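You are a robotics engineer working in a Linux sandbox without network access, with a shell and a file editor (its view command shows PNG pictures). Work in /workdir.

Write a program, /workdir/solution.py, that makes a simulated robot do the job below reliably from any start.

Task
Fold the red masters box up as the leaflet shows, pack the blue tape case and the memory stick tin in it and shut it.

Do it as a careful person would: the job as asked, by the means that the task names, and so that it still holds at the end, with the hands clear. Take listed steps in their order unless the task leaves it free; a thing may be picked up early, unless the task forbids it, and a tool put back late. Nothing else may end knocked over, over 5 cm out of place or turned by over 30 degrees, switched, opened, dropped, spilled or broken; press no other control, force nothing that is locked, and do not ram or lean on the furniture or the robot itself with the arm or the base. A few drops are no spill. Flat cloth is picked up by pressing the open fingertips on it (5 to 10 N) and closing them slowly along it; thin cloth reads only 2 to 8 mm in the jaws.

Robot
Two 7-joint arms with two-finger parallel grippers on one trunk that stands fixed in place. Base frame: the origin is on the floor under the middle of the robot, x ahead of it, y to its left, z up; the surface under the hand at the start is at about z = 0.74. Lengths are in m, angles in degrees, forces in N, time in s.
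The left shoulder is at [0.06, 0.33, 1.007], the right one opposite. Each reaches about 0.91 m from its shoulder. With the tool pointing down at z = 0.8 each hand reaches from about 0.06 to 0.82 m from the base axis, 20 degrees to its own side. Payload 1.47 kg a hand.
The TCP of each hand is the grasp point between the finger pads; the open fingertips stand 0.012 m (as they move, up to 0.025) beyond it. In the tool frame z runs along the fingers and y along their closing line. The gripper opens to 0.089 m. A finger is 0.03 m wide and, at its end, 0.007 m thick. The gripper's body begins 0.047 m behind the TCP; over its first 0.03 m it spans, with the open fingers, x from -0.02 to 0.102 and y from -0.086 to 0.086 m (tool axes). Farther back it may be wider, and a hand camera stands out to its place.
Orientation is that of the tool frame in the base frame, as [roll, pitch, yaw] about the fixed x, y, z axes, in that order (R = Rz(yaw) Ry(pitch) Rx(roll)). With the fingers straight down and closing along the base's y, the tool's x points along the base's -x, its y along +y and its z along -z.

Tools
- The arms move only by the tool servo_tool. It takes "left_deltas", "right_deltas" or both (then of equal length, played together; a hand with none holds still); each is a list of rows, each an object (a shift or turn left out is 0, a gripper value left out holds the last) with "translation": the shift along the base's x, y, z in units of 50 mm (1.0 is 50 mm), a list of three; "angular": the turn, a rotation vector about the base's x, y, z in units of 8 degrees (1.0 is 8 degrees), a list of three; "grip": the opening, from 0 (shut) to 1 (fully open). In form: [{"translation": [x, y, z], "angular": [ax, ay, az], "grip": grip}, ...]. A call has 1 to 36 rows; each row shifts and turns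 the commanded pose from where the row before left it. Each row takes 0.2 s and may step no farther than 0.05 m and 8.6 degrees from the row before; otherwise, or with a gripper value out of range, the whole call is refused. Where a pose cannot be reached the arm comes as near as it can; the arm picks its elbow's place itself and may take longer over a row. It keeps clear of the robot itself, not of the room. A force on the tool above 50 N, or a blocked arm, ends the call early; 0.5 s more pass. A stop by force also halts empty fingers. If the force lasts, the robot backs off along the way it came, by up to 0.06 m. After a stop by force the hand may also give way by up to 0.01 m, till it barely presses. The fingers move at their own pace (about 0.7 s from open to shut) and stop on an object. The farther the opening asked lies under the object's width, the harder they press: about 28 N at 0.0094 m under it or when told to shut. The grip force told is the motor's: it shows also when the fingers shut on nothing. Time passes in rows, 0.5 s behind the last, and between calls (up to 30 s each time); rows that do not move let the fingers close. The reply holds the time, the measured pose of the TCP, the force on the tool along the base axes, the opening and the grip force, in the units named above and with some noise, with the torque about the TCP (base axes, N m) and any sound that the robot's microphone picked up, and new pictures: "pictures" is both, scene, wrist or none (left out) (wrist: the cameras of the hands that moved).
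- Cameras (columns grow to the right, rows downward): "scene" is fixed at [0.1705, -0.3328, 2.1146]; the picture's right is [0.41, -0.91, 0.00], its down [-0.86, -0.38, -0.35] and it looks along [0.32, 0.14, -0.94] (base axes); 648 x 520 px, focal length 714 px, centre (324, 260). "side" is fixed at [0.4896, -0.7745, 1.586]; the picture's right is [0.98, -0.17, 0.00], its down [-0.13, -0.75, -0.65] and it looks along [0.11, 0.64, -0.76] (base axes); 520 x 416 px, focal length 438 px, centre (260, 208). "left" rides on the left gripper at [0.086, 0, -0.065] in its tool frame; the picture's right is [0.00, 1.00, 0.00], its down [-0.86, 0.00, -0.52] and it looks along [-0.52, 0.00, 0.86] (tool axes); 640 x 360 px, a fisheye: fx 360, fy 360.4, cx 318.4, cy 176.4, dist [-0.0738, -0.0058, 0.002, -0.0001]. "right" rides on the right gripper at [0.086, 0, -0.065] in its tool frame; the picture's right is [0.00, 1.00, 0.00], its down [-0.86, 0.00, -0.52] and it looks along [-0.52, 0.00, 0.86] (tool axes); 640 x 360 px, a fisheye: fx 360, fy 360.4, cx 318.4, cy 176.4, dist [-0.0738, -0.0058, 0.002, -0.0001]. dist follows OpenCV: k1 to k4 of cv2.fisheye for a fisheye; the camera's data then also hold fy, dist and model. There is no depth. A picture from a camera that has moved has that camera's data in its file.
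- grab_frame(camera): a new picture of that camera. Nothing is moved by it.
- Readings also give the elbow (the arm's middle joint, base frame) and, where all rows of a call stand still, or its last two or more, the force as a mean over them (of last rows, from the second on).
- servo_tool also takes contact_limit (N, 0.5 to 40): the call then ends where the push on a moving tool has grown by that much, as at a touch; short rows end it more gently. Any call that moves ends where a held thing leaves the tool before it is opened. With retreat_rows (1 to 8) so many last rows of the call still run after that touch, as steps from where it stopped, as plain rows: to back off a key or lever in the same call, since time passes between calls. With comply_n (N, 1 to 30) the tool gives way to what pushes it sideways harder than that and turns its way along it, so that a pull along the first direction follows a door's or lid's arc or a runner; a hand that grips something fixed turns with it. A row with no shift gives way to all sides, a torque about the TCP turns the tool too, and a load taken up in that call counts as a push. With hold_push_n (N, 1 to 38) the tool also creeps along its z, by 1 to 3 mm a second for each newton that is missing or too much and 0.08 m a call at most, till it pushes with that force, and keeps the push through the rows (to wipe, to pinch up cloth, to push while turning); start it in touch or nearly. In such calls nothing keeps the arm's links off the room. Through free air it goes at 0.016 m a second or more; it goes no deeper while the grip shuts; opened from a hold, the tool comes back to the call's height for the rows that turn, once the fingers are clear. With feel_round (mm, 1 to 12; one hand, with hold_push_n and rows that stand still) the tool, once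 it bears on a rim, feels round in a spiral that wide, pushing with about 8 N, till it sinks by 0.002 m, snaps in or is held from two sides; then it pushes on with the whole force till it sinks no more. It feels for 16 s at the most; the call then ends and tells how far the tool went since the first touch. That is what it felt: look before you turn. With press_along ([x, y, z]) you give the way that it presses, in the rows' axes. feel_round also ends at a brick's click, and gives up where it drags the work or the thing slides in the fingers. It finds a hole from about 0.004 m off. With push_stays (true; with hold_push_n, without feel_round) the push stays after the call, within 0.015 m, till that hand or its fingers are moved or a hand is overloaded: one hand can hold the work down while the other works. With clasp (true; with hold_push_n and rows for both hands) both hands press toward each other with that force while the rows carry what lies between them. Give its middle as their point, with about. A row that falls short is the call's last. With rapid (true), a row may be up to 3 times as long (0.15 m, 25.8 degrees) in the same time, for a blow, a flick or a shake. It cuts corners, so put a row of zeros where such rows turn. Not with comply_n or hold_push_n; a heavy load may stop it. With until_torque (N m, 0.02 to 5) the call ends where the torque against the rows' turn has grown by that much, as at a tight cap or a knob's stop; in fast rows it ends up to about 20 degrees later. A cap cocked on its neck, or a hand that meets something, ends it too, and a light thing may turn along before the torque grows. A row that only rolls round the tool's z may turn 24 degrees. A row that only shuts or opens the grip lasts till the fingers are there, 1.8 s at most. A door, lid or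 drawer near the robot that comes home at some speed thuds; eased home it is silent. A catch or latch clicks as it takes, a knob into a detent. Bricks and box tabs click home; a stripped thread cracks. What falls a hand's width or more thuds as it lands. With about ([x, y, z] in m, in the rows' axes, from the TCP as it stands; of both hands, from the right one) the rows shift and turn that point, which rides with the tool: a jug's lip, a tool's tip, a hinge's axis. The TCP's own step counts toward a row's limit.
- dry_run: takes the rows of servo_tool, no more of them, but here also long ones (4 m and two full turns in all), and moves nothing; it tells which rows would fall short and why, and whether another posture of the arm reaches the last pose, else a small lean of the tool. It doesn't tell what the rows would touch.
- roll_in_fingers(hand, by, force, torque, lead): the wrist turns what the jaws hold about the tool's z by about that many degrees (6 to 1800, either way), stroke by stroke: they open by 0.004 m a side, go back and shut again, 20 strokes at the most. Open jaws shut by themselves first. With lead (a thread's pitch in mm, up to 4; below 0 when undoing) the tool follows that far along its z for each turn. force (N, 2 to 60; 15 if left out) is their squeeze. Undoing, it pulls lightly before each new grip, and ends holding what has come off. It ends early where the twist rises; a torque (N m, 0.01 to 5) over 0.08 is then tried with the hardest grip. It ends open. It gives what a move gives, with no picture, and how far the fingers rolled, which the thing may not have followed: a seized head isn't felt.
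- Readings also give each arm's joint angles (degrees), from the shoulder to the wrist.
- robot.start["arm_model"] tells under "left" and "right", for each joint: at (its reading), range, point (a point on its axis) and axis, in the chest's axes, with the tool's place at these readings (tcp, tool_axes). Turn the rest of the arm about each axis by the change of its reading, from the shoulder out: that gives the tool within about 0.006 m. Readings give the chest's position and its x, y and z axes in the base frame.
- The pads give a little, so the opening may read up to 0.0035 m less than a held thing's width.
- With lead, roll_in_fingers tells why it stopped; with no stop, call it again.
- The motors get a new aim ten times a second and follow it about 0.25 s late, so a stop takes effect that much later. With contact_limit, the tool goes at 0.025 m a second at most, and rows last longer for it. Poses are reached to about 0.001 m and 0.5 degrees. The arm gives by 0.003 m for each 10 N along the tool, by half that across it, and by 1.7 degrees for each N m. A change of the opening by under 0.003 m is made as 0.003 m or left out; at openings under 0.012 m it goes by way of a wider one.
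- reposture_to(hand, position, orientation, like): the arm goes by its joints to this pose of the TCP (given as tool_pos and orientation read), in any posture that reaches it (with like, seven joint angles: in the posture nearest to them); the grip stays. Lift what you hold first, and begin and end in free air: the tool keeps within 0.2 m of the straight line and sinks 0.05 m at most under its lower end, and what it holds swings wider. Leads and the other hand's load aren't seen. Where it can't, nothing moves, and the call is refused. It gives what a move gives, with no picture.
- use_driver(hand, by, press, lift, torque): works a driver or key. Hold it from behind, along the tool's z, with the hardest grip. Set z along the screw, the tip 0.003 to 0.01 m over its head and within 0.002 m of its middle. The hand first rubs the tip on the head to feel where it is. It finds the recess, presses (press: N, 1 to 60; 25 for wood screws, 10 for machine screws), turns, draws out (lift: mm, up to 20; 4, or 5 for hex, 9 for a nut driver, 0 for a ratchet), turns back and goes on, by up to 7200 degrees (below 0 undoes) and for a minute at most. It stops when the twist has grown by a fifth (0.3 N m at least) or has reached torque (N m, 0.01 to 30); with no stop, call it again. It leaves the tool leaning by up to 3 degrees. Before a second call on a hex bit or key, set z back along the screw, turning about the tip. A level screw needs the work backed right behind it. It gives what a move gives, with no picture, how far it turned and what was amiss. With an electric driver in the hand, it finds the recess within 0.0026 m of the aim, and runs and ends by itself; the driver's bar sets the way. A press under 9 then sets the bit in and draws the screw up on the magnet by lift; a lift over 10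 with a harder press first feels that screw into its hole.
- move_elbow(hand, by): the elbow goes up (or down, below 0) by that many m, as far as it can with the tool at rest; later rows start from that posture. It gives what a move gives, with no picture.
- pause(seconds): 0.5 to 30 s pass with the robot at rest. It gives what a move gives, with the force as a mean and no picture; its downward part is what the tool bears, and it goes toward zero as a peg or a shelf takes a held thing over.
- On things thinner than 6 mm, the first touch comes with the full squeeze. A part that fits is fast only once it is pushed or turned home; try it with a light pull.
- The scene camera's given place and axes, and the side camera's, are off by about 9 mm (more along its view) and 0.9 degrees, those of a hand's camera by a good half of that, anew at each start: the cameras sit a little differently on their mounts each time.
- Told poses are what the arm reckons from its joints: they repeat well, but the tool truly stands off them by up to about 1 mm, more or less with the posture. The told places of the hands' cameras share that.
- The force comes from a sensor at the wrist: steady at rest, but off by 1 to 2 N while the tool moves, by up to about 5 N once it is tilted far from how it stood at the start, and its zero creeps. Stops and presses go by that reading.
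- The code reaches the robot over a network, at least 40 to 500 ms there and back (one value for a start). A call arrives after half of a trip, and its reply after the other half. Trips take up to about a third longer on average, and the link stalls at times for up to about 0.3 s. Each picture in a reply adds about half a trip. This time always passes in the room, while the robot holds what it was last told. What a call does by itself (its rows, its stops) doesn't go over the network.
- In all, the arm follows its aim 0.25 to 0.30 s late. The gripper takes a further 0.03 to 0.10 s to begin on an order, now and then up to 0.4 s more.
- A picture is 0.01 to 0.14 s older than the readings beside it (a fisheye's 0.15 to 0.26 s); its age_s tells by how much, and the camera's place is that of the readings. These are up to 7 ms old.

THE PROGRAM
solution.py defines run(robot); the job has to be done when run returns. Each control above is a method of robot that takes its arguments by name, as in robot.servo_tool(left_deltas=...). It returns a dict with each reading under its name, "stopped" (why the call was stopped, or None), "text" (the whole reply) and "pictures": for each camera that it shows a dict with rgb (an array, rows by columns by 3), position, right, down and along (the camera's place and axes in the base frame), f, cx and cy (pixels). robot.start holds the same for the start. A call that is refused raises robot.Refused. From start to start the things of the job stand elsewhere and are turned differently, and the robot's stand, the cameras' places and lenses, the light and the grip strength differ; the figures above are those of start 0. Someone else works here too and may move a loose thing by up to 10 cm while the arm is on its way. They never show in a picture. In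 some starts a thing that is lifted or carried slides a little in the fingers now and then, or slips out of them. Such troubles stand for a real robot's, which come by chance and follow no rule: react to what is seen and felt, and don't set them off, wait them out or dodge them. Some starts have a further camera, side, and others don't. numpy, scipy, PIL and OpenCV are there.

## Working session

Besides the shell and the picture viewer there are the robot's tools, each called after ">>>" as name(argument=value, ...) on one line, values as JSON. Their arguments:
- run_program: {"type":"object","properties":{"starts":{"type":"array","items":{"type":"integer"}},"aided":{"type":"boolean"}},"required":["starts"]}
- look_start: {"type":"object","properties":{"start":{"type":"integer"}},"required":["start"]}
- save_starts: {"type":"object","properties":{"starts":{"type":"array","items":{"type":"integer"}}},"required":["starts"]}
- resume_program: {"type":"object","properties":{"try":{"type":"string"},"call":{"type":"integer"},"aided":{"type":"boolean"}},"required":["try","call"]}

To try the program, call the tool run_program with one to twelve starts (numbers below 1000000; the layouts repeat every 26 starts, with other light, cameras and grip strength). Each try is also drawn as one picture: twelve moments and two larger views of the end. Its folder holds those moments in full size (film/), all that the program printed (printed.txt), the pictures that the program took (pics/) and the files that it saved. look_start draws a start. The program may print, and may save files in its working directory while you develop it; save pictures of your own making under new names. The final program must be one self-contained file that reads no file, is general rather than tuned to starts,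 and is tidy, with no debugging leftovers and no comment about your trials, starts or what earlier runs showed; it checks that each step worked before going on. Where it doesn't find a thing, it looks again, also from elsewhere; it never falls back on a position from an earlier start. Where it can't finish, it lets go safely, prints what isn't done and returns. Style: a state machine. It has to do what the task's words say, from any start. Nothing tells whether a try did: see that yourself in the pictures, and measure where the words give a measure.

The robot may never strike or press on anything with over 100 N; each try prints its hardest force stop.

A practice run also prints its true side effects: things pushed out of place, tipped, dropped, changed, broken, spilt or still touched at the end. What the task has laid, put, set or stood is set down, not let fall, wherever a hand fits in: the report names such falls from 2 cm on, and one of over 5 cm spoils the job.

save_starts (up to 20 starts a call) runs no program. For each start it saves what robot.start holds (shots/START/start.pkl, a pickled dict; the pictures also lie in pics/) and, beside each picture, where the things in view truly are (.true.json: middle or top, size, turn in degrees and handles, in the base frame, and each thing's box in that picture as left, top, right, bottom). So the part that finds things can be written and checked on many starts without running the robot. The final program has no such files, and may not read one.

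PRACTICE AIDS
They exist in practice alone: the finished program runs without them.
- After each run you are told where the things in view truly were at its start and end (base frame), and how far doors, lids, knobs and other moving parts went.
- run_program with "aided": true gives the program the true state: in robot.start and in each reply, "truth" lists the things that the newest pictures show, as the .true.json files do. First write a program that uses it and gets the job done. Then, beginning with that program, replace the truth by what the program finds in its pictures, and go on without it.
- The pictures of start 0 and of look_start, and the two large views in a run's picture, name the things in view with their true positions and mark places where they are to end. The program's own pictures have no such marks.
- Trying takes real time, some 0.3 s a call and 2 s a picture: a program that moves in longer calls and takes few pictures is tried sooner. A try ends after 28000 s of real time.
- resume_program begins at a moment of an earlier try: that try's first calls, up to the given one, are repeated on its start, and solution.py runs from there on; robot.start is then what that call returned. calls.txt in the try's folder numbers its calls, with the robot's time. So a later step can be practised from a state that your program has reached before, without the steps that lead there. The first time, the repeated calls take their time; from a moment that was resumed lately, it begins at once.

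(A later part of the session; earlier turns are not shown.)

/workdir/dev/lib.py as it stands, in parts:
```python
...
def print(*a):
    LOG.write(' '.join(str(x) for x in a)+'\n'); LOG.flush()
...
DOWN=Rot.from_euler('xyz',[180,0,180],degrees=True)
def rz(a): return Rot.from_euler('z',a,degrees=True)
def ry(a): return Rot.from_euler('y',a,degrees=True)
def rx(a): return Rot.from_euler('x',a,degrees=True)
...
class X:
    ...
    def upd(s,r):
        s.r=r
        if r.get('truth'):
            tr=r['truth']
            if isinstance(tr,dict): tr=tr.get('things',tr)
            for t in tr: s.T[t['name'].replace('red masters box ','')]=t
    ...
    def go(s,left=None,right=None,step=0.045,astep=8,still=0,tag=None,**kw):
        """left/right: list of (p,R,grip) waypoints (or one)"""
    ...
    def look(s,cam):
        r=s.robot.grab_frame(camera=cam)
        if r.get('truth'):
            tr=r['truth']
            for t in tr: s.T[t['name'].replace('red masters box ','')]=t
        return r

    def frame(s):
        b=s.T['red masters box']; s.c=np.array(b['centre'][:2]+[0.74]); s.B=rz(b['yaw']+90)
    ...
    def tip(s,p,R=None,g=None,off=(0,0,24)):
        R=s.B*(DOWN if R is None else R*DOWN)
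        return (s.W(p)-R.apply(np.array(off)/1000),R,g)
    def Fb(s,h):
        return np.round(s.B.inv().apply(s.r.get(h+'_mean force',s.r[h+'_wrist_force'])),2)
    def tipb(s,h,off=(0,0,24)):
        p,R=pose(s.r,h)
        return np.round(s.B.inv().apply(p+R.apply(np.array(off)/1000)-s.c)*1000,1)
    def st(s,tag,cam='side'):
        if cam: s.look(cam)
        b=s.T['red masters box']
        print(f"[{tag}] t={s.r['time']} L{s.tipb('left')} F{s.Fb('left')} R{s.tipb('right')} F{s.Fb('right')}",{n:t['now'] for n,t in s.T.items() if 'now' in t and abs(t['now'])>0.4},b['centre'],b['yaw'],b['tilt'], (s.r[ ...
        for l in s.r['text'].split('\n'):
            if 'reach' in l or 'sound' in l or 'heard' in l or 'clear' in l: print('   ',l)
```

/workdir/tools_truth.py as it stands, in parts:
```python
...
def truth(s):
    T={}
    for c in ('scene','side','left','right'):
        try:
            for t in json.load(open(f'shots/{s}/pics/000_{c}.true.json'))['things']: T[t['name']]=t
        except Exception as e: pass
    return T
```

>>> run_program(starts=[25], aided=true)

```text
start 25: the program ran to its end; ended at 54 s after 42 calls; force stops 0; side effects: none; picture: runs/009_start25/film.png
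truly, at the start (base frame, m): red masters box middle [0.56, -0.007, 0.741], turned -96.0 degrees; blue tape case middle [0.416, 0.279, 0.748], turned -84.0 degrees; red masters box inside top [0.562, -0.007, 0.743], turned -96.0 degrees; memory stick tin middle [0.495, -0.238, 0.748], turned -86.0 degrees; red masters box right front ear middle [0.458, -0.108, 0.741], turned to 0.0 degrees (shut 90.0, open 0.0); red masters box right side middle [0.549, -0.117, 0.741], turned to 0.0 degrees (shut 90.0, open 0.0); red masters box right back ear middle [0.639, -0.126, 0.741], turned to 0.0 degrees (shut 90.0, open 0.0); red masters box left front ear middle [0.479, 0.112, 0.741], turned to 0.0 degrees (shut 90.0, open 0.0); red masters box front wall middle [0.469, 0.002, 0.741], turned to -0.0 degrees (shut 90.0, open 0.0); red masters box wall top middle [0.447, 0.004, 0.741], turned to 0.0 degrees (shut 90.0, open 0.0); red masters box inner wall middle [0.425, 0.006, 0.741], turned to 0.0 degrees (shut 90.0, open 0.0); red masters box left side middle [0.571, 0.103, 0.741], turned to 0.0 degrees (shut 90.0, open 0.0); red masters box back wall middle [0.65, -0.016, 0.741], turned to 0.0 degrees (shut 90.0, open 0.0); red masters box right lid wing middle [0.728, -0.125, 0.741], turned to 0.0 degrees (shut 90.0, open 0.0); red masters box left back ear middle [0.66, 0.094, 0.741], turned to 0.0 degrees (shut 90.0, open 0.0); box leaflet middle [0.776, -0.38, 0.873], turned -74.0 degrees
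truly, at the end (base frame, m): red masters box middle [0.563, -0.008, 0.742], turned -96.0 degrees; blue tape case middle [0.416, 0.279, 0.748], turned -84.0 degrees; red masters box inside top [0.564, -0.008, 0.743], turned -96.0 degrees; memory stick tin middle [0.495, -0.238, 0.748], turned -86.0 degrees; red masters box left side middle [0.574, 0.097, 0.755], turned to 43.1 degrees (shut 90.0, open 0.0); red masters box right side middle [0.551, -0.118, 0.742], turned to 0.0 degrees (shut 90.0, open 0.0); red masters box front wall middle [0.473, 0.002, 0.742], turned to 0.0 degrees (shut 90.0, open 0.0); red masters box left front ear middle [0.483, 0.107, 0.754], turned to 0.0 degrees (shut 90.0, open 0.0); red masters box back wall middle [0.653, -0.018, 0.742], turned to 0.0 degrees (shut 90.0, open 0.0); red masters box right front ear middle [0.46, -0.108, 0.742], turned to 0.0 degrees (shut 90.0, open 0.0); red masters box left back ear middle [0.664, 0.087, 0.754], turned to 0.0 degrees (shut 90.0, open 0.0); red masters box right back ear middle [0.64, -0.127, 0.742], turned to 0.0 degrees (shut 90.0, open 0.0); red masters box wall top middle [0.45, 0.004, 0.742], turned to -0.0 degrees (shut 90.0, open 0.0); red masters box inner wall middle [0.428, 0.007, 0.742], turned to -0.0 degrees (shut 90.0, open 0.0); red masters box lid middle [0.738, -0.027, 0.742], turned to -0.0 degrees (shut 90.0, open 0.0); red masters box right lid wing middle [0.73, -0.128, 0.742], turned to 0.0 degrees (shut 90.0, open 0.0)
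truly, parts that move: red masters box right front ear turns from 90 (shut) to 0 (open) degrees: 0 at the start, 0 to 0 on the way, 0 at the end; red masters box right side turns from 90 (shut) to 0 (open) degrees: 0 at the start, 0 to 0 on the way, 0 at the end; red masters box right back ear turns from 90 (shut) to 0 (open) degrees: 0 at the start, 0 to 0 on the way, 0 at the end; red masters box left front ear turns from 90 (shut) to 0 (open) degrees: 0 at the start, 0 to 0 on the way, 0 at the end; red masters box front wall turns from 90 (shut) to 0 (open) degrees: -0 at the start, -0 to -0 on the way, 0 at the end; red masters box wall top turns from 90 (shut) to 0 (open) degrees: 0 at the start, 0 to 0 on the way, -0 at the end; red masters box inner wall turns from 90 (shut) to 0 (open) degrees: 0 at the start, 0 to 0 on the way, -0 at the end; red masters box left side turns from 90 (shut) to 0 (open) degrees: 0 at the start, 0 to 96.2 on the way, 43.1 at the end
```

```bash
cd /workdir; ./L
```

```text
/workdir/runs/009_start25
[press] t=6.0 L[ -1.2 145.1  15.6] F[ 0.09  0.05 -0.03] R[  1.  -38.3   3.7] F[-6.21 -6.96 22.29] {} [0.561, -0.006, 0.741] -95.0 0 
===== outer
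z0 0.8 [ 0.01 -0.19  0.02]
115.30000000000001 [  0.1 127.9   0.3] [-4.28 14.16  4.75] [-6.59 -7.66 28.82]
5 [  0.4 127.7   1.7] [-1.18 13.65 -0.36] [-6.71 -7.83 29.02] 2.3
10 [  0.3 127.4   4.6] [-0.87 13.4  -0.63] [-6.66 -7.93 29.03] 6.4
15 [  0.6 126.8   7.2] [-0.68 13.38 -1.19] [-6.58 -8.03 29.03] 11.0
20 [  0.9 126.1  10. ] [-1.11 14.05 -1.36] [-6.47 -8.15 29.07] 15.0
25 [  1.1 124.6  14. ] [-1.23 13.88  0.03] [-6.3  -8.1  28.98] 21.6
30 [  1.  122.4  18.8] [-0.41 13.07  1.55] [-6.19 -8.22 29.  ] 29.7
35 [  1.3 122.1  19.2] [-0.48 12.85  2.12] [-6.05 -8.21 28.94] 30.9
40 [  1.4 121.9  19.5] [-0.57 12.71  2.51] [-5.93 -8.23 28.91] 31.4
50 [  1.5 121.3  19.7] [-1.72 14.2   3.64] [-5.82 -8.3  28.86] 31.7
60 [  1.8 120.6  20.1] [-3.25 16.12  5.21] [-5.64 -8.38 28.82] 32.8
70 [  2.6 117.8  22.8] [-5.12 20.63  9.91] [-5.35 -8.83 28.87] 37.9
80 [  3.8 112.5  27. ] [-6.41 22.63 16.19] [-4.81 -9.62 28.88] 47.7
90 [ 3.6 84.1 36.7] [-11.06   9.28  28.07] [-4.04 -8.93 28.22] 96.0
[up] t=38.5 L[ 3.6 91.1 36.9] F[-11.06   9.28  28.07] R[  2.2 -40.7   3.8] F[-4.04 -8.93 28.22] {'left side': 96.2} [0.564, -0.008, 0.741] -96.0 0 
[rel] t=40.7 L[  0.2 146.6  24.5] F[-0.13  0.26  0.  ] R[  2.3 -40.6   3.7] F[-4.69 -9.43 29.23] {'left side': 43.1} [0.564, -0.008, 0.741] -96.0 0 
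[later] t=40.7 L[  0.2 146.6  24.5] F[-0.13  0.26  0.  ] R[  2.3 -40.6   3.7] F[-4.69 -9.43 29.23] {'left side': 43.1} [0.565, -0.007, 0.741] -96.0 0 
[rel] t=53.5 L[  0.6 150.7  79.1] F[-0.29  0.04  0.16] R[ -1.3 -41.6  63. ] F[-0.27 -0.58  0.55] {'left side': 43.1} [0.563, -0.008, 0.742] -96.0 0 
```

```bash
cd /workdir; cat > dev/e2.py <<'E'
def run(robot):
    x=X(robot); x.frame()
    RT=rx(25)  # tool leaning to the right
    x.go(left=x.tip([0,150,60],g=0),right=x.tip([0,-40,60],RT,g=0),still=3)
    x.go(left=x.tip([0,145,15]),right=x.tip([0,-40,6],RT),still=2)
    x.go(right=(None,None),still=5,hold_push_n=30,push_stays=True,press_along=[0,0,-1]); x.st('press')
    R,g,off,pre=rx(2),0,(0,-7,24),14
    x.frame()
    T=lambda p:x.tip(p,R,g,off)
    x.go(left=T([0,136,9]),still=1)
    x.go(left=T([0,136,-8]),step=0.002,contact_limit=2)
    x.go(left=(None,None),still=2); 
    z0=x.tipb('left',off)[2]; print('z0',z0,x.Fb('left'))
    x.go(left=T([0,129.3-pre,z0-0.6]),step=0.003,still=2)
    def tau():
        p=x.tipb('left',off); F=x.Fb('left'); 
        return round((p[2]-1.5)*F[1]-(p[1]-91.5)*F[2])
    x.go(left=[T([0,91.5-pre*np.interp(a,[20,60],[1,0.25])+38*np.cos(np.radians(a)),z0+38*np.sin(np.radians(a))-1]) for a in range(5,61,5)],still=2);x.look('side'); print(x.tipb('left',off),x.Fb('left'),tau(),x.T['left side']['now'])
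    def arc(a,r=30):
        a=np.radians(a)
        return T([0,91.5+r*np.cos(a)+1.5*np.sin(a),1.5+r*np.sin(a)-1.5*np.cos(a)])
    x.go(left=T([0,140,25]),still=2); x.st('rel')
    x.go(left=T([0,140,3]),still=2)
    for top in (90,120,150,180):
        x.go(left=[T([0,120,18]),T([0,105,27])])
        for a in range(90,top+1,15):
            x.go(left=arc(a),step=0.005,still=2);x.look('side'); print(a,x.tipb('left',off),x.Fb('left'),tau(),x.T['left side']['now'])
        for a in range(top-15,74,-15):
            x.go(left=arc(a),step=0.005,still=2);x.look('side'); print(a,x.tipb('left',off),x.Fb('left'),tau(),x.T['left side']['now'])
        x.go(left=T([0,140,25]),still=2); x.st('rel')
    x.go(left=x.tip([0,150,80]),right=x.tip([0,-40,80],RT),still=2); x.st('rel')
E
cat dev/lib.py dev/e2.py > solution.py
```

```text
(no output)
```

>>> run_program(starts=[25], aided=true)

```text
start 25: the program ran to its end; ended at 94 s after 91 calls; force stops 0; side effects: none; picture: runs/010_start25/film.png
truly, at the start (base frame, m): red masters box middle [0.56, -0.007, 0.741], turned -96.0 degrees; blue tape case middle [0.416, 0.279, 0.748], turned -84.0 degrees; red masters box inside top [0.562, -0.007, 0.743], turned -96.0 degrees; memory stick tin middle [0.495, -0.238, 0.748], turned -86.0 degrees; red masters box right front ear middle [0.458, -0.108, 0.741], turned to 0.0 degrees (shut 90.0, open 0.0); red masters box right side middle [0.549, -0.117, 0.741], turned to 0.0 degrees (shut 90.0, open 0.0); red masters box right back ear middle [0.639, -0.126, 0.741], turned to 0.0 degrees (shut 90.0, open 0.0); red masters box left front ear middle [0.479, 0.112, 0.741], turned to 0.0 degrees (shut 90.0, open 0.0); red masters box front wall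 middle [0.469, 0.002, 0.741], turned to -0.0 degrees (shut 90.0, open 0.0); red masters box wall top middle [0.447, 0.004, 0.741], turned to 0.0 degrees (shut 90.0, open 0.0); red masters box inner wall middle [0.425, 0.006, 0.741], turned to 0.0 degrees (shut 90.0, open 0.0); red masters box left side middle [0.571, 0.103, 0.741], turned to 0.0 degrees (shut 90.0, open 0.0); red masters box back wall middle [0.65, -0.016, 0.741], turned to 0.0 degrees (shut 90.0, open 0.0); red masters box right lid wing middle [0.728, -0.125, 0.741], turned to 0.0 degrees (shut 90.0, open 0.0); red masters box left back ear middle [0.66, 0.094, 0.741], turned to 0.0 degrees (shut 90.0, open 0.0); box leaflet middle [0.776, -0.38, 0.873], turned -74.0 degrees
truly, at the end (base frame, m): red masters box middle [0.562, -0.007, 0.742], turned -96.0 degrees; blue tape case middle [0.416, 0.279, 0.748], turned -84.0 degrees; red masters box inside top [0.564, -0.007, 0.743], turned -96.0 degrees; memory stick tin middle [0.495, -0.238, 0.748], turned -86.0 degrees; red masters box left side middle [0.571, 0.087, 0.76], turned to 80.9 degrees (shut 90.0, open 0.0); red masters box right side middle [0.551, -0.117, 0.742], turned to 0.0 degrees (shut 90.0, open 0.0); red masters box left back ear middle [0.658, 0.092, 0.758], turned to -38.8 degrees (shut 90.0, open 0.0); red masters box left front ear middle [0.487, 0.11, 0.758], turned to -38.6 degrees (shut 90.0, open 0.0); red masters box front wall middle [0.472, 0.002, 0.742], turned to 0.0 degrees (shut 90.0, open 0.0); red masters box back wall middle [0.652, -0.016, 0.742], turned to 0.0 degrees (shut 90.0, open 0.0); red masters box right front ear middle [0.46, -0.107, 0.742], turned to 0.0 degrees (shut 90.0, open 0.0); red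 masters box right back ear middle [0.641, -0.125, 0.742], turned to 0.0 degrees (shut 90.0, open 0.0); red masters box wall top middle [0.45, 0.005, 0.742], turned to -0.0 degrees (shut 90.0, open 0.0); red masters box inner wall middle [0.428, 0.007, 0.742], turned to -0.0 degrees (shut 90.0, open 0.0); red masters box lid middle [0.738, -0.024, 0.742], turned to -0.0 degrees (shut 90.0, open 0.0); red masters box right lid wing middle [0.73, -0.125, 0.742], turned to 0.0 degrees (shut 90.0, open 0.0)
truly, parts that move: red masters box right front ear turns from 90 (shut) to 0 (open) degrees: 0 at the start, 0 to 0 on the way, 0 at the end; red masters box right side turns from 90 (shut) to 0 (open) degrees: 0 at the start, 0 to 0 on the way, 0 at the end; red masters box right back ear turns from 90 (shut) to 0 (open) degrees: 0 at the start, 0 to 0 on the way, 0 at the end; red masters box left front ear turns from 90 (shut) to 0 (open) degrees: 0 at the start, -77 to 0 on the way, -38.6 at the end; red masters box front wall turns from 90 (shut) to 0 (open) degrees: -0 at the start, -0 to -0 on the way, 0 at the end; red masters box wall top turns from 90 (shut) to 0 (open) degrees: 0 at the start, 0 to 0 on the way, -0 at the end; red masters box inner wall turns from 90 (shut) to 0 (open) degrees: 0 at the start, 0 to 0 on the way, -0 at the end; red masters box left side turns from 90 (shut) to 0 (open) degrees: 0 at the start, 0 to 160.2 on the way, 80.9 at the end
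```

```bash
cd /workdir; ./L
```

```text
/workdir/runs/010_start25
[press] t=6.0 L[ -0.6 145.1  15.4] F[ 0.08  0.05 -0.07] R[  1.6 -38.2   3.9] F[-5.93 -6.86 22.24] {} [0.562, -0.006, 0.741] -95.0 0 
z0 0.4 [0.9  0.15 1.74]
[  0.5 107.2  31.8] [-0.09  0.22 -0.03] 7 16.3
[rel] t=18.5 L[ -0.3 147.   24.6] F[ 0.1   0.34 -0.08] R[  0.  -38.8   3.6] F[-5.95 -6.7  28.84] {'left side': 16.3} [0.562, -0.005, 0.741] -96.0 0 
90 [ 1.2 96.2 37.8] [-5.69  6.29 11.13] 176 79.8
75 [  1.7 103.7  35.7] [-5.12  6.48 10.3 ] 96 67.7
[rel] t=26.5 L[  0.  147.4  25.2] F[-0.09  0.15 -0.16] R[  0.3 -38.8   3.7] F[-5.07 -6.91 30.18] {'left side': 40.0} [0.563, -0.005, 0.741] -96.0 0 
90 [-0.1 95.  33.7] [-4.79  4.69  6.64] 128 86.0
105 [ 1.  86.5 31.6] [-2.39  3.28  3.86] 118 101.2
120 [ 1.3 79.3 29.1] [-1.36  3.01  3.33] 124 114.9
105 [ 0.9 85.9 31.3] [1.01 1.95 1.8 ] 68 102.7
90 [ 0.9 92.9 32. ] [0.39 1.24 2.49] 34 91.9
75 [ 0.6 99.9 31.7] [-1.24  1.55  5.2 ] 3 81.0
[rel] t=40.4 L[  0.4 146.6  24.5] F[-0.03  0.36 -0.07] R[  0.8 -38.7   3.6] F[-3.78 -5.64 29.53] {'left side': 56.8} [0.564, -0.005, 0.741] -96.0 0 
90 [ 0.6 94.1 30.6] [-0.13  2.6  -0.93] 78 99.5
105 [ 0.8 86.4 30.1] [-0.6   3.19 -0.31] 90 111.2
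120 [ 1.3 77.8 29. ] [-0.76  3.2   1.95] 115 118.0
135 [ 1.2 71.6 24.8] [-0.84  3.24  2.13] 118 131.8
150 [ 1.1 68.  21.7] [-4.76  6.    8.29] 316 139.7
135 [ 1.2 70.9 24.5] [0.98 1.63 1.83] 75 133.4
120 [ 0.7 78.  28.4] [-0.23  1.44  1.16] 54 118.5
105 [ 0.9 84.7 30.8] [-0.21  0.76  0.97] 29 106.2
90 [ 1.2 92.3 31.9] [0.15 0.64 2.64] 17 94.4
75 [  1.2 100.   32. ] [-1.45  0.57  5.02] -25 83.0
[rel] t=62.4 L[  1.2 146.6  23.9] F[ 0.    0.21 -0.25] R[  1.2 -38.3   3.6] F[-3.1  -5.42 29.18] {'left front ear': -1.1, 'left side': 60.9, 'left back ear': -1.1} [0.564, -0.005, 0.741] -96.0 0 
90 [ 1.3 92.6 30.5] [-0.4   1.47 -0.47] 43 102.0
105 [ 1.4 85.3 29.3] [-0.45  2.11 -0.4 ] 56 113.6
120 [ 1.7 77.7 28.5] [-0.08  1.59  2.11] 72 119.4
135 [ 1.8 71.6 23.6] [0.91 2.23 2.41] 97 134.0
150 [ 1.9 68.7 20.7] [-2.44  6.01  8.8 ] 316 140.6
165 [ 2.  66.2 17.2] [-6.55  8.8  15.8 ] 538 147.6
180 [ 2.1 63.1 11.6] [-7.71  7.75 18.92] 616 160.2
165 [ 2.1 63.5 13.1] [-2.3   3.59  7.7 ] 257 158.3
150 [ 2.1 66.2 17.7] [1.37 1.51 2.5 ] 88 149.1
135 [ 1.1 71.4 23. ] [-0.64  0.56  1.61] 44 135.1
120 [ 1.4 76.9 27. ] [-0.13  0.61  1.01] 30 122.3
105 [ 1.3 84.9 30.4] [-1.07 -0.02  1.61] 10 108.9
90 [ 1.6 93.2 32.1] [-0.32 -0.09  3.27] -8 95.8
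75 [ 1.6 99.9 32. ] [-1.91  0.1   6.16] -49 85.6
[rel] t=91.4 L[  1.1 146.7  23.6] F[ 0.06  0.48 -0.13] R[  1.9 -37.7   3.9] F[-1.82 -4.4  28.79] {'left front ear': -38.6, 'left side': 80.9, 'left back ear': -38.8} [0.564, -0.005, 0.741] -96.0 0 
[rel] t=93.2 L[  1.9 149.6  78.5] F[-0.33  0.13  0.02] R[ -1.9 -41.6  60.5] F[ 0.29 -0.46  0.43] {'left front ear': -38.6, 'left side': 80.9, 'left back ear': -38.8} [0.562, -0.007, 0.742] -96.0 0 
```

```bash
cd /workdir; cat > dev/e2.py <<'E'
def run(robot):
    x=X(robot); x.frame()
    RT=rx(25)  # tool leaning to the right
    x.go(left=x.tip([0,150,60],rz(90),g=0),right=x.tip([0,-40,60],RT,g=0),still=3)
    x.go(left=x.tip([0,155,15],rz(90)),right=x.tip([0,-40,6],RT),still=2)
    x.go(right=(None,None),still=5,hold_push_n=30,push_stays=True,press_along=[0,0,-1]); x.st('press')
    R,g,off,pre=rz(90),0,(15,0,24),11
    x.frame()
    T=lambda p:x.tip(p,R,g,off)
    x.go(left=T([0,136,9]),still=1)
    x.go(left=T([0,136,-8]),step=0.002,contact_limit=2)
    x.go(left=(None,None),still=2); 
    z0=x.tipb('left',off)[2]; print('z0',z0,x.Fb('left'))
    x.go(left=T([0,129.3-pre,z0-0.6]),step=0.003,still=2)
    def tau():
        p=x.tipb('left',off); F=x.Fb('left'); 
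        return round((p[2]-1.5)*F[1]-(p[1]-91.5)*F[2])
    def rep(t):
        x.look('side'); print(t,x.tipb('left',off),x.Fb('left'),tau(),x.T['left side']['now'],x.T['left front ear']['now'])
    for a in range(10,91,10):
        x.go(left=[T([0,91.5-pre*np.interp(b,[25,60],[1,0.25])+38*np.cos(np.radians(b))+1.5*np.sin(np.radians(b)),z0+min(31,38*np.sin(np.radians(b))*np.interp(b,[25,60],[1,0.9]))-1]) for b in (a-5,a)],still=2);rep(a)
    def arc(a,r=30):
        a=np.radians(a)
        return T([0,91.5+r*np.cos(a)+1.5*np.sin(a),1.5+r*np.sin(a)-1.5*np.cos(a)])
    x.go(left=T([0,130,25]),step=0.005,still=2); rep('rel')
    for top in (105,120,135,135,135):
        x.go(left=[T([0,105,29])]+[arc(a) for a in range(90,top+1,15)],step=0.005,still=2);rep(top)
        x.go(left=[arc(a) for a in range(top,89,-15)],step=0.005,still=2);rep('back 90')
        x.go(left=T([0,130,28]),step=0.005,still=2); rep('rel')
    x.go(left=[T([0,105,29])]+[arc(a) for a in range(90,136,15)],step=0.005,still=2);rep(135)
    x.upd(robot.pause(seconds=20)); rep('wait')
    x.go(left=[arc(a) for a in range(135,89,-15)],step=0.005,still=2);rep('back 90')
    x.go(left=T([0,130,28]),step=0.005,still=2); rep('rel')
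    x.upd(robot.pause(seconds=20)); rep('wait')
    x.go(left=x.tip([0,150,80],R),right=x.tip([0,-40,80],RT),still=2); x.st('rel')
E
cat dev/lib.py dev/e2.py > solution.py
```

```text
(no output)
```

>>> run_program(starts=[25], aided=true)

```text
start 25: the program ran to its end; ended at 138 s after 70 calls; force stops 0; side effects: none; picture: runs/011_start25/film.png
truly, at the start (base frame, m): red masters box middle [0.56, -0.007, 0.741], turned -96.0 degrees; blue tape case middle [0.416, 0.279, 0.748], turned -84.0 degrees; red masters box inside top [0.562, -0.007, 0.743], turned -96.0 degrees; memory stick tin middle [0.495, -0.238, 0.748], turned -86.0 degrees; red masters box right front ear middle [0.458, -0.108, 0.741], turned to 0.0 degrees (shut 90.0, open 0.0); red masters box right side middle [0.549, -0.117, 0.741], turned to 0.0 degrees (shut 90.0, open 0.0); red masters box right back ear middle [0.639, -0.126, 0.741], turned to 0.0 degrees (shut 90.0, open 0.0); red masters box left front ear middle [0.479, 0.112, 0.741], turned to 0.0 degrees (shut 90.0, open 0.0); red masters box front wall middle [0.469, 0.002, 0.741], turned to -0.0 degrees (shut 90.0, open 0.0); red masters box wall top middle [0.447, 0.004, 0.741], turned to 0.0 degrees (shut 90.0, open 0.0); red masters box inner wall middle [0.425, 0.006, 0.741], turned to 0.0 degrees (shut 90.0, open 0.0); red masters box left side middle [0.571, 0.103, 0.741], turned to 0.0 degrees (shut 90.0, open 0.0); red masters box back wall middle [0.65, -0.016, 0.741], turned to 0.0 degrees (shut 90.0, open 0.0); red masters box right lid wing middle [0.728, -0.125, 0.741], turned to 0.0 degrees (shut 90.0, open 0.0); red masters box left back ear middle [0.66, 0.094, 0.741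], turned to 0.0 degrees (shut 90.0, open 0.0); box leaflet middle [0.776, -0.38, 0.873], turned -74.0 degrees
truly, at the end (base frame, m): red masters box middle [0.562, -0.006, 0.742], turned -95.0 degrees; blue tape case middle [0.416, 0.279, 0.748], turned -84.0 degrees; red masters box inside top [0.564, -0.006, 0.743], turned -95.0 degrees; memory stick tin middle [0.495, -0.238, 0.748], turned -86.0 degrees; red masters box left side middle [0.571, 0.089, 0.76], turned to 80.4 degrees (shut 90.0, open 0.0); red masters box right side middle [0.552, -0.116, 0.742], turned to 0.0 degrees (shut 90.0, open 0.0); red masters box front wall middle [0.472, 0.003, 0.742], turned to 0.0 degrees (shut 90.0, open 0.0); red masters box back wall middle [0.653, -0.014, 0.742], turned to 0.0 degrees (shut 90.0, open 0.0); red masters box right front ear middle [0.461, -0.107, 0.742], turned to 0.0 degrees (shut 90.0, open 0.0); red masters box left back ear middle [0.661, 0.081, 0.76], turned to -1.4 degrees (shut 90.0, open 0.0); red masters box left front ear middle [0.48, 0.098, 0.76], turned to -1.4 degrees (shut 90.0, open 0.0); red masters box right back ear middle [0.642, -0.124, 0.742], turned to 0.0 degrees (shut 90.0, open 0.0); red masters box wall top middle [0.45, 0.005, 0.742], turned to -0.0 degrees (shut 90.0, open 0.0); red masters box inner wall middle [0.428, 0.007, 0.742], turned to -0.0 degrees (shut 90.0, open 0.0); red masters box lid middle [0.738, -0.022, 0.742], turned to -0.0 degrees (shut 90.0, open 0.0); red masters box right lid wing middle [0.731, -0.123, 0.742], turned to 0.0 degrees (shut 90.0, open 0.0)
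truly, parts that move: red masters box right front ear turns from 90 (shut) to 0 (open) degrees: 0 at the start, 0 to 0 on the way, 0 at the end; red masters box right side turns from 90 (shut) to 0 (open) degrees: 0 at the start, 0 to 0 on the way, 0 at the end; red masters box right back ear turns from 90 (shut) to 0 (open) degrees: 0 at the start, 0 to 0 on the way, 0 at the end; red masters box left front ear turns from 90 (shut) to 0 (open) degrees: 0 at the start, -1.7 to 0 on the way, -1.4 at the end; red masters box front wall turns from 90 (shut) to 0 (open) degrees: -0 at the start, -0 to -0 on the way, 0 at the end; red masters box wall top turns from 90 (shut) to 0 (open) degrees: 0 at the start, 0 to 0 on the way, -0 at the end; red masters box inner wall turns from 90 (shut) to 0 (open) degrees: 0 at the start, 0 to 0 on the way, -0 at the end; red masters box left side turns from 90 (shut) to 0 (open) degrees: 0 at the start, 0 to 135.1 on the way, 80.4 at the end
```

```bash
cd /workdir; ./L
```

```text
/workdir/runs/011_start25
[press] t=7.0 L[ -0.5 155.7  15.2] F[-0.12 -0.12  0.11] R[  2.  -39.1   3.7] F[-5.29 -7.02 22.28] {} [0.562, -0.006, 0.741] -95.0 0 
z0 0.6 [-0.68 -0.24  2.21]
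10 [  0.4 129.7   2.7] [-1.51 13.25 -1.02] 55 3.7 0.0
20 [  0.2 129.    9. ] [ 0.69 12.99 -1.93] 170 13.0 0.0
30 [  0.7 127.   15.4] [-0.36 13.39 -0.63] 208 23.4 0.0
40 [  0.6 123.9  21.4] [-0.79 11.64  1.01] 199 33.4 0.0
50 [  0.6 120.5  26.1] [-0.79 10.67  2.58] 188 42.2 0.0
60 [  0.8 116.9  29.7] [-2.25 10.39  4.35] 183 49.9 0.0
70 [  1.1 111.2  33.9] [-5.67 11.32  9.59] 178 60.7 0.0
80 [  1.  101.6  38. ] [-6.33  8.45 14.55] 161 76.8 0.0
90 [ 1.5 90.3 37.5] [-6.27  3.3  15.13] 137 90.0 0.0
rel [  0.5 129.6  25.4] [-0.04 -0.07 -0.03] -1 46.8 0.0
105 [ 0.7 87.2 31.4] [-0.14  4.34  1.09] 134 101.9 0.0
back 90 [ 0.6 93.4 31.5] [1.16 2.19 0.07] 66 90.0 0.0
rel [  0.2 129.3  28.7] [-0.17  0.01  0.04] -1 53.2 0.0
120 [ 0.  79.2 28.3] [-0.44  4.64  0.08] 125 119.1 0.0
back 90 [ 0.4 92.3 31.8] [-0.03  1.61  1.21] 48 93.1 0.0
rel [  0.5 128.8  29.1] [-0.1  -0.11  0.12] -8 62.5 0.0
135 [ 0.5 72.3 25.1] [-0.71  4.27  1.11] 122 134.0 -0.0
back 90 [ 0.1 92.4 31.8] [-0.28  1.05  0.14] 32 93.9 -0.0
rel [ -0.5 129.   29.6] [-0.09 -0.05 -0.04] 0 71.8 -0.0
135 [ 0.  71.3 25.7] [-1.42  4.27  1.85] 141 134.6 -0.8
back 90 [ 0.2 91.8 32.4] [-0.47  0.97  0.05] 30 95.3 -1.0
rel [  0.4 128.2  29.7] [-0.16  0.06 -0.07] 4 75.8 -1.0
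135 [ 0.6 70.9 26.3] [-1.37  4.15  1.68] 138 134.9 -1.4
back 90 [-0.6 91.4 33.2] [ 0.22  0.85 -0.02] 27 96.5 -1.4
rel [  0.  127.5  29.8] [-0.13 -0.1  -0.13] 2 77.9 -1.4
135 [ 0.6 70.1 27. ] [-0.95  4.07  1.34] 132 135.1 -1.7
wait [ 1.1 70.1 27.1] [-0.61  3.89  1.23] 126 135.1 -1.7
back 90 [-0.3 90.9 33.4] [-0.42  0.55  0.16] 18 97.6 -1.4
rel [ -0.3 127.3  30.3] [-0.08 -0.21  0.13] -11 80.4 -1.4
wait [ -0.3 127.2  30.3] [-0.13 -0.3   0.11] -13 80.4 -1.4
[rel] t=137.2 L[  0.9 147.4  82. ] F[-0.28  0.03  0.3 ] R[ -1.8 -41.7  61.2] F[ 0.04 -0.41  0.5 ] {'left front ear': -1.4, 'left side': 80.4, 'left back ear': -1.4} [0.562, -0.006, 0.742] -95.0 0 
```

```bash
cd /workdir
cat > dev/cam.py <<'E'
import numpy as np, cv2, json
def loadpic(path):
    c=json.load(open(path[:-4]+'.json')); c['rgb']=cv2.imread(path)[:,:,::-1].copy(); return c
def project(c,P):
    Q=(P-np.array(c['position']))@np.array([c['right'],c['down'],c['along']]).T
    if c.get('model')=='fisheye':
        r=np.hypot(Q[...,0],Q[...,1]); th=np.arctan2(r,Q[...,2]); k=c['dist']
        td=th*(1+k[0]*th**2+k[1]*th**4+k[2]*th**6+k[3]*th**8)/np.maximum(r,1e-9)
        return np.stack([c['f']*Q[...,0]*td+c['cx'],c['fy']*Q[...,1]*td+c['cy']],-1)
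    return np.stack([c['f']*Q[...,0]/Q[...,2]+c['cx'],c['f']*Q[...,1]/Q[...,2]+c['cy']],-1)
def ortho(c,cen,yaw,xr,yr,res,z=0.743):
    xs=np.arange(xr[0],xr[1],res); ys=np.arange(yr[1],yr[0],-res)
    X,Y=np.meshgrid(xs,ys); a=np.radians(yaw)
    P=np.stack([cen[0]+(X*np.cos(a)-Y*np.sin(a))/1e3,cen[1]+(X*np.sin(a)+Y*np.cos(a))/1e3,X*0+z],-1)
    uv=project(c,P).astype(np.float32)
    return cv2.remap(c['rgb'],uv[...,0],uv[...,1],cv2.INTER_CUBIC)
E
cat > dev/e3.py <<'E'
def run(robot):
    x=X(robot); x.frame()
    x.go(right=([0.35,-0.4,1.0],DOWN))
    R=rz(180)*ry(15)
    x.go(left=[x.tip([0,100,200],rz(90)),x.tip([0,100,200],rz(180))])
    for p in ([-150,0,110],[-130,60,70],[-130,-60,70],[-40,0,130],[40,60,70],[40,-60,70],[130,0,130],[170,60,70],[170,-60,70]):
        x.go(left=x.tip(p,R,1),still=3,pictures='wrist'); x.st('v',None)
E
cat dev/lib.py dev/e3.py > solution.py
```

```text
(no output)
```

>>> run_program(starts=[24], aided=true)

```text
start 24: the program ran to its end; ended at 15 s after 11 calls; force stops 0; side effects: none; picture: runs/012_start24/film.png
truly, at the start (base frame, m): red masters box middle [0.505, 0.119, 0.741], turned -90.0 degrees; blue tape case middle [0.46, 0.286, 0.748], turned 6.0 degrees; red masters box inside top [0.507, 0.119, 0.743], turned -90.0 degrees; memory stick tin middle [0.443, -0.157, 0.748], turned -97.0 degrees; red masters box right front ear middle [0.414, 0.008, 0.741], turned to 0.0 degrees (shut 90.0, open 0.0); red masters box right side middle [0.506, 0.008, 0.741], turned to 0.0 degrees (shut 90.0, open 0.0); red masters box right back ear middle [0.596, 0.009, 0.741], turned to 0.0 degrees (shut 90.0, open 0.0); red masters box front wall middle [0.414, 0.118, 0.741], turned to -0.0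 degrees (shut 90.0, open 0.0); red masters box wall top middle [0.392, 0.118, 0.741], turned to 0.0 degrees (shut 90.0, open 0.0); red masters box inner wall middle [0.37, 0.118, 0.741], turned to 0.0 degrees (shut 90.0, open 0.0); red masters box left front ear middle [0.412, 0.229, 0.741], turned to 0.0 degrees (shut 90.0, open 0.0); red masters box left side middle [0.504, 0.23, 0.741], turned to 0.0 degrees (shut 90.0, open 0.0); red masters box back wall middle [0.596, 0.12, 0.741], turned to 0.0 degrees (shut 90.0, open 0.0); red masters box right lid wing middle [0.684, 0.019, 0.741], turned to 0.0 degrees (shut 90.0, open 0.0); red masters box left back ear middle [0.594, 0.23, 0.741], turned to 0.0 degrees (shut 90.0, open 0.0); red masters box lid middle [0.681, 0.121, 0.741], turned to 0.0 degrees (shut 90.0, open 0.0)
truly, at the end (base frame, m): red masters box middle [0.505, 0.119, 0.741], turned -90.0 degrees; blue tape case middle [0.46, 0.286, 0.748], turned 6.0 degrees; red masters box inside top [0.507, 0.119, 0.743], turned -90.0 degrees; memory stick tin middle [0.443, -0.157, 0.748], turned -97.0 degrees; red masters box left side middle [0.504, 0.23, 0.741], turned to 0.0 degrees (shut 90.0, open 0.0); red masters box left front ear middle [0.412, 0.229, 0.741], turned to 0.0 degrees (shut 90.0, open 0.0); red masters box left back ear middle [0.594, 0.23, 0.741], turned to 0.0 degrees (shut 90.0, open 0.0); red masters box front wall middle [0.414, 0.118, 0.741], turned to -0.0 degrees (shut 90.0, open 0.0); red masters box wall top middle [0.392, 0.118, 0.741], turned to 0.0 degrees (shut 90.0, open 0.0); red masters box back wall middle [0.596, 0.12, 0.741], turned to 0.0 degrees (shut 90.0, open 0.0); red masters box inner wall middle [0.37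, 0.118, 0.741], turned to 0.0 degrees (shut 90.0, open 0.0); red masters box left lid wing middle [0.683, 0.222, 0.741], turned to 0.0 degrees (shut 90.0, open 0.0); red masters box lid middle [0.681, 0.121, 0.741], turned to 0.0 degrees (shut 90.0, open 0.0); red masters box right side middle [0.506, 0.008, 0.741], turned to 0.0 degrees (shut 90.0, open 0.0); red masters box right front ear middle [0.414, 0.008, 0.741], turned to 0.0 degrees (shut 90.0, open 0.0); red masters box right back ear middle [0.596, 0.009, 0.741], turned to 0.0 degrees (shut 90.0, open 0.0)
truly, parts that move: red masters box right front ear turns from 90 (shut) to 0 (open) degrees: 0 at the start, 0 to 0 on the way, 0 at the end; red masters box right side turns from 90 (shut) to 0 (open) degrees: 0 at the start, 0 to 0 on the way, 0 at the end; red masters box right back ear turns from 90 (shut) to 0 (open) degrees: 0 at the start, 0 to 0 on the way, 0 at the end; red masters box front wall turns from 90 (shut) to 0 (open) degrees: -0 at the start, -0 to -0 on the way, -0 at the end; red masters box wall top turns from 90 (shut) to 0 (open) degrees: 0 at the start, 0 to 0 on the way, 0 at the end; red masters box inner wall turns from 90 (shut) to 0 (open) degrees: 0 at the start, 0 to 0 on the way, 0 at the end; red masters box left front ear turns from 90 (shut) to 0 (open) degrees: 0 at the start, 0 to 0 on the way, 0 at the end; red masters box left side turns from 90 (shut) to 0 (open) degrees: 0 at the start, 0 to 0 on the way, 0 at the end
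```

```bash
cd /workdir; ./L 200; d=$(ls -d runs/* | sort -V | tail -1); python3 -c "
import sys,glob; sys.path.insert(0,'dev')
from cam import *
fs=sorted(glob.glob('$d/pics/*_left.png'))[1:]
print(fs)
ims=[ortho(loadpic(f),(0.505,0.119),0,(-180,300),(-150,150),1.0) for f in fs]
cv2.imwrite('v/a.png',np.vstack([np.hstack(ims[i:i+3]) for i in (0,3,6)])[:,:,::-1])
"
```

```text
/workdir/runs/012_start24
[v] t=5.7 L[-22.8 166.6 240.7] F[0.  0.2 0.2] R[-154.9 -519.1  236.1] F[ 0.  -0.1  0. ] {} [0.505, 0.119, 0.741] -90.0 0 
    left hand out of reach, approached as far as the arm can: row 1 (row 1: joint 7 at its end (1 is at the shoulder); short by 0.015 m and 8.0 degrees)
[v] t=6.8 L[-22.8 166.6 240.7] F[0.  0.1 0.1] R[-154.9 -519.1  236.1] F[ 0.  -0.1  0. ] {} [0.505, 0.119, 0.741] -90.0 0 
    left hand out of reach, approached as far as the arm can: row 1 (row 1: joint 7 at its end (1 is at the shoulder); short by 0.014 m and 8.0 degrees)
[v] t=7.9 L[-22.8 166.6 240.7] F[-0.1  0.2  0.1] R[-154.9 -519.1  236.1] F[-0.2 -0.1  0. ] {} [0.505, 0.119, 0.741] -90.0 0 
    left hand out of reach, approached as far as the arm can: row 1 (row 1: joint 7 at its end (1 is at the shoulder); short by 0.018 m and 8.0 degrees)
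[v] t=9.0 L[-22.8 166.6 240.7] F[0.  0.2 0.2] R[-154.9 -519.1  236.1] F[ 0.  -0.1  0.1] {} [0.505, 0.119, 0.741] -90.0 0 
    left hand out of reach, approached as far as the arm can: row 1 (row 1: joint 7 at its end (1 is at the shoulder); short by 0.012 m and 8.0 degrees)
[v] t=10.1 L[-22.8 166.6 240.7] F[0.1 0.1 0.4] R[-154.9 -519.1  236.1] F[ 0.  -0.2 -0.1] {} [0.505, 0.119, 0.741] -90.0 0 
    left hand out of reach, approached as far as the arm can: row 1 (row 1: joint 7 at its end (1 is at the shoulder); short by 0.012 m and 8.0 degrees)
[v] t=11.2 L[-22.8 166.6 240.7] F[-0.1  0.   0.3] R[-154.9 -519.1  236.1] F[ 0.1 -0.1  0. ] {} [0.505, 0.119, 0.741] -90.0 0 
    left hand out of reach, approached as far as the arm can: row 1 (row 1: joint 7 at its end (1 is at the shoulder); short by 0.017 m and 8.0 degrees)
[v] t=12.3 L[-22.8 166.6 240.7] F[-0.1 -0.1  0.2] R[-154.9 -519.1  236.1] F[-0.1  0.1  0. ] {} [0.505, 0.119, 0.741] -90.0 0 
    left hand out of reach, approached as far as the arm can: row 1 (row 1: joint 7 at its end (1 is at the shoulder); short by 0.015 m and 8.0 degrees)
[v] t=13.4 L[-22.8 166.6 240.7] F[ 0.  -0.1  0.3] R[-154.9 -519.1  236.1] F[ 0.1  0.  -0.1] {} [0.505, 0.119, 0.741] -90.0 0 
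    left hand out of reach, approached as far as the arm can: row 1 (row 1: joint 7 at its end (1 is at the shoulder); short by 0.016 m and 8.0 degrees)
[v] t=14.5 L[-22.8 166.6 240.7] F[0.1 0.  0.2] R[-154.9 -519.1  236.1] F[-0.1 -0.1  0. ] {} [0.505, 0.119, 0.741] -90.0 0 
    left hand out of reach, approached as far as the arm can: row 1 (row 1: joint 7 at its end (1 is at the shoulder); short by 0.02 m and 8.0 degrees)
['runs/012_start24/pics/003_left.png', 'runs/012_start24/pics/005_left.png', 'runs/012_start24/pics/006_left.png', 'runs/012_start24/pics/007_left.png', 'runs/012_start24/pics/008_left.png', 'runs/012_start24/pics/009_left.png', 'runs/012_start24/pics/011_left.png', 'runs/012_start24/pics/012_left.png', 'runs/012_start24/pics/013_left.png']
```

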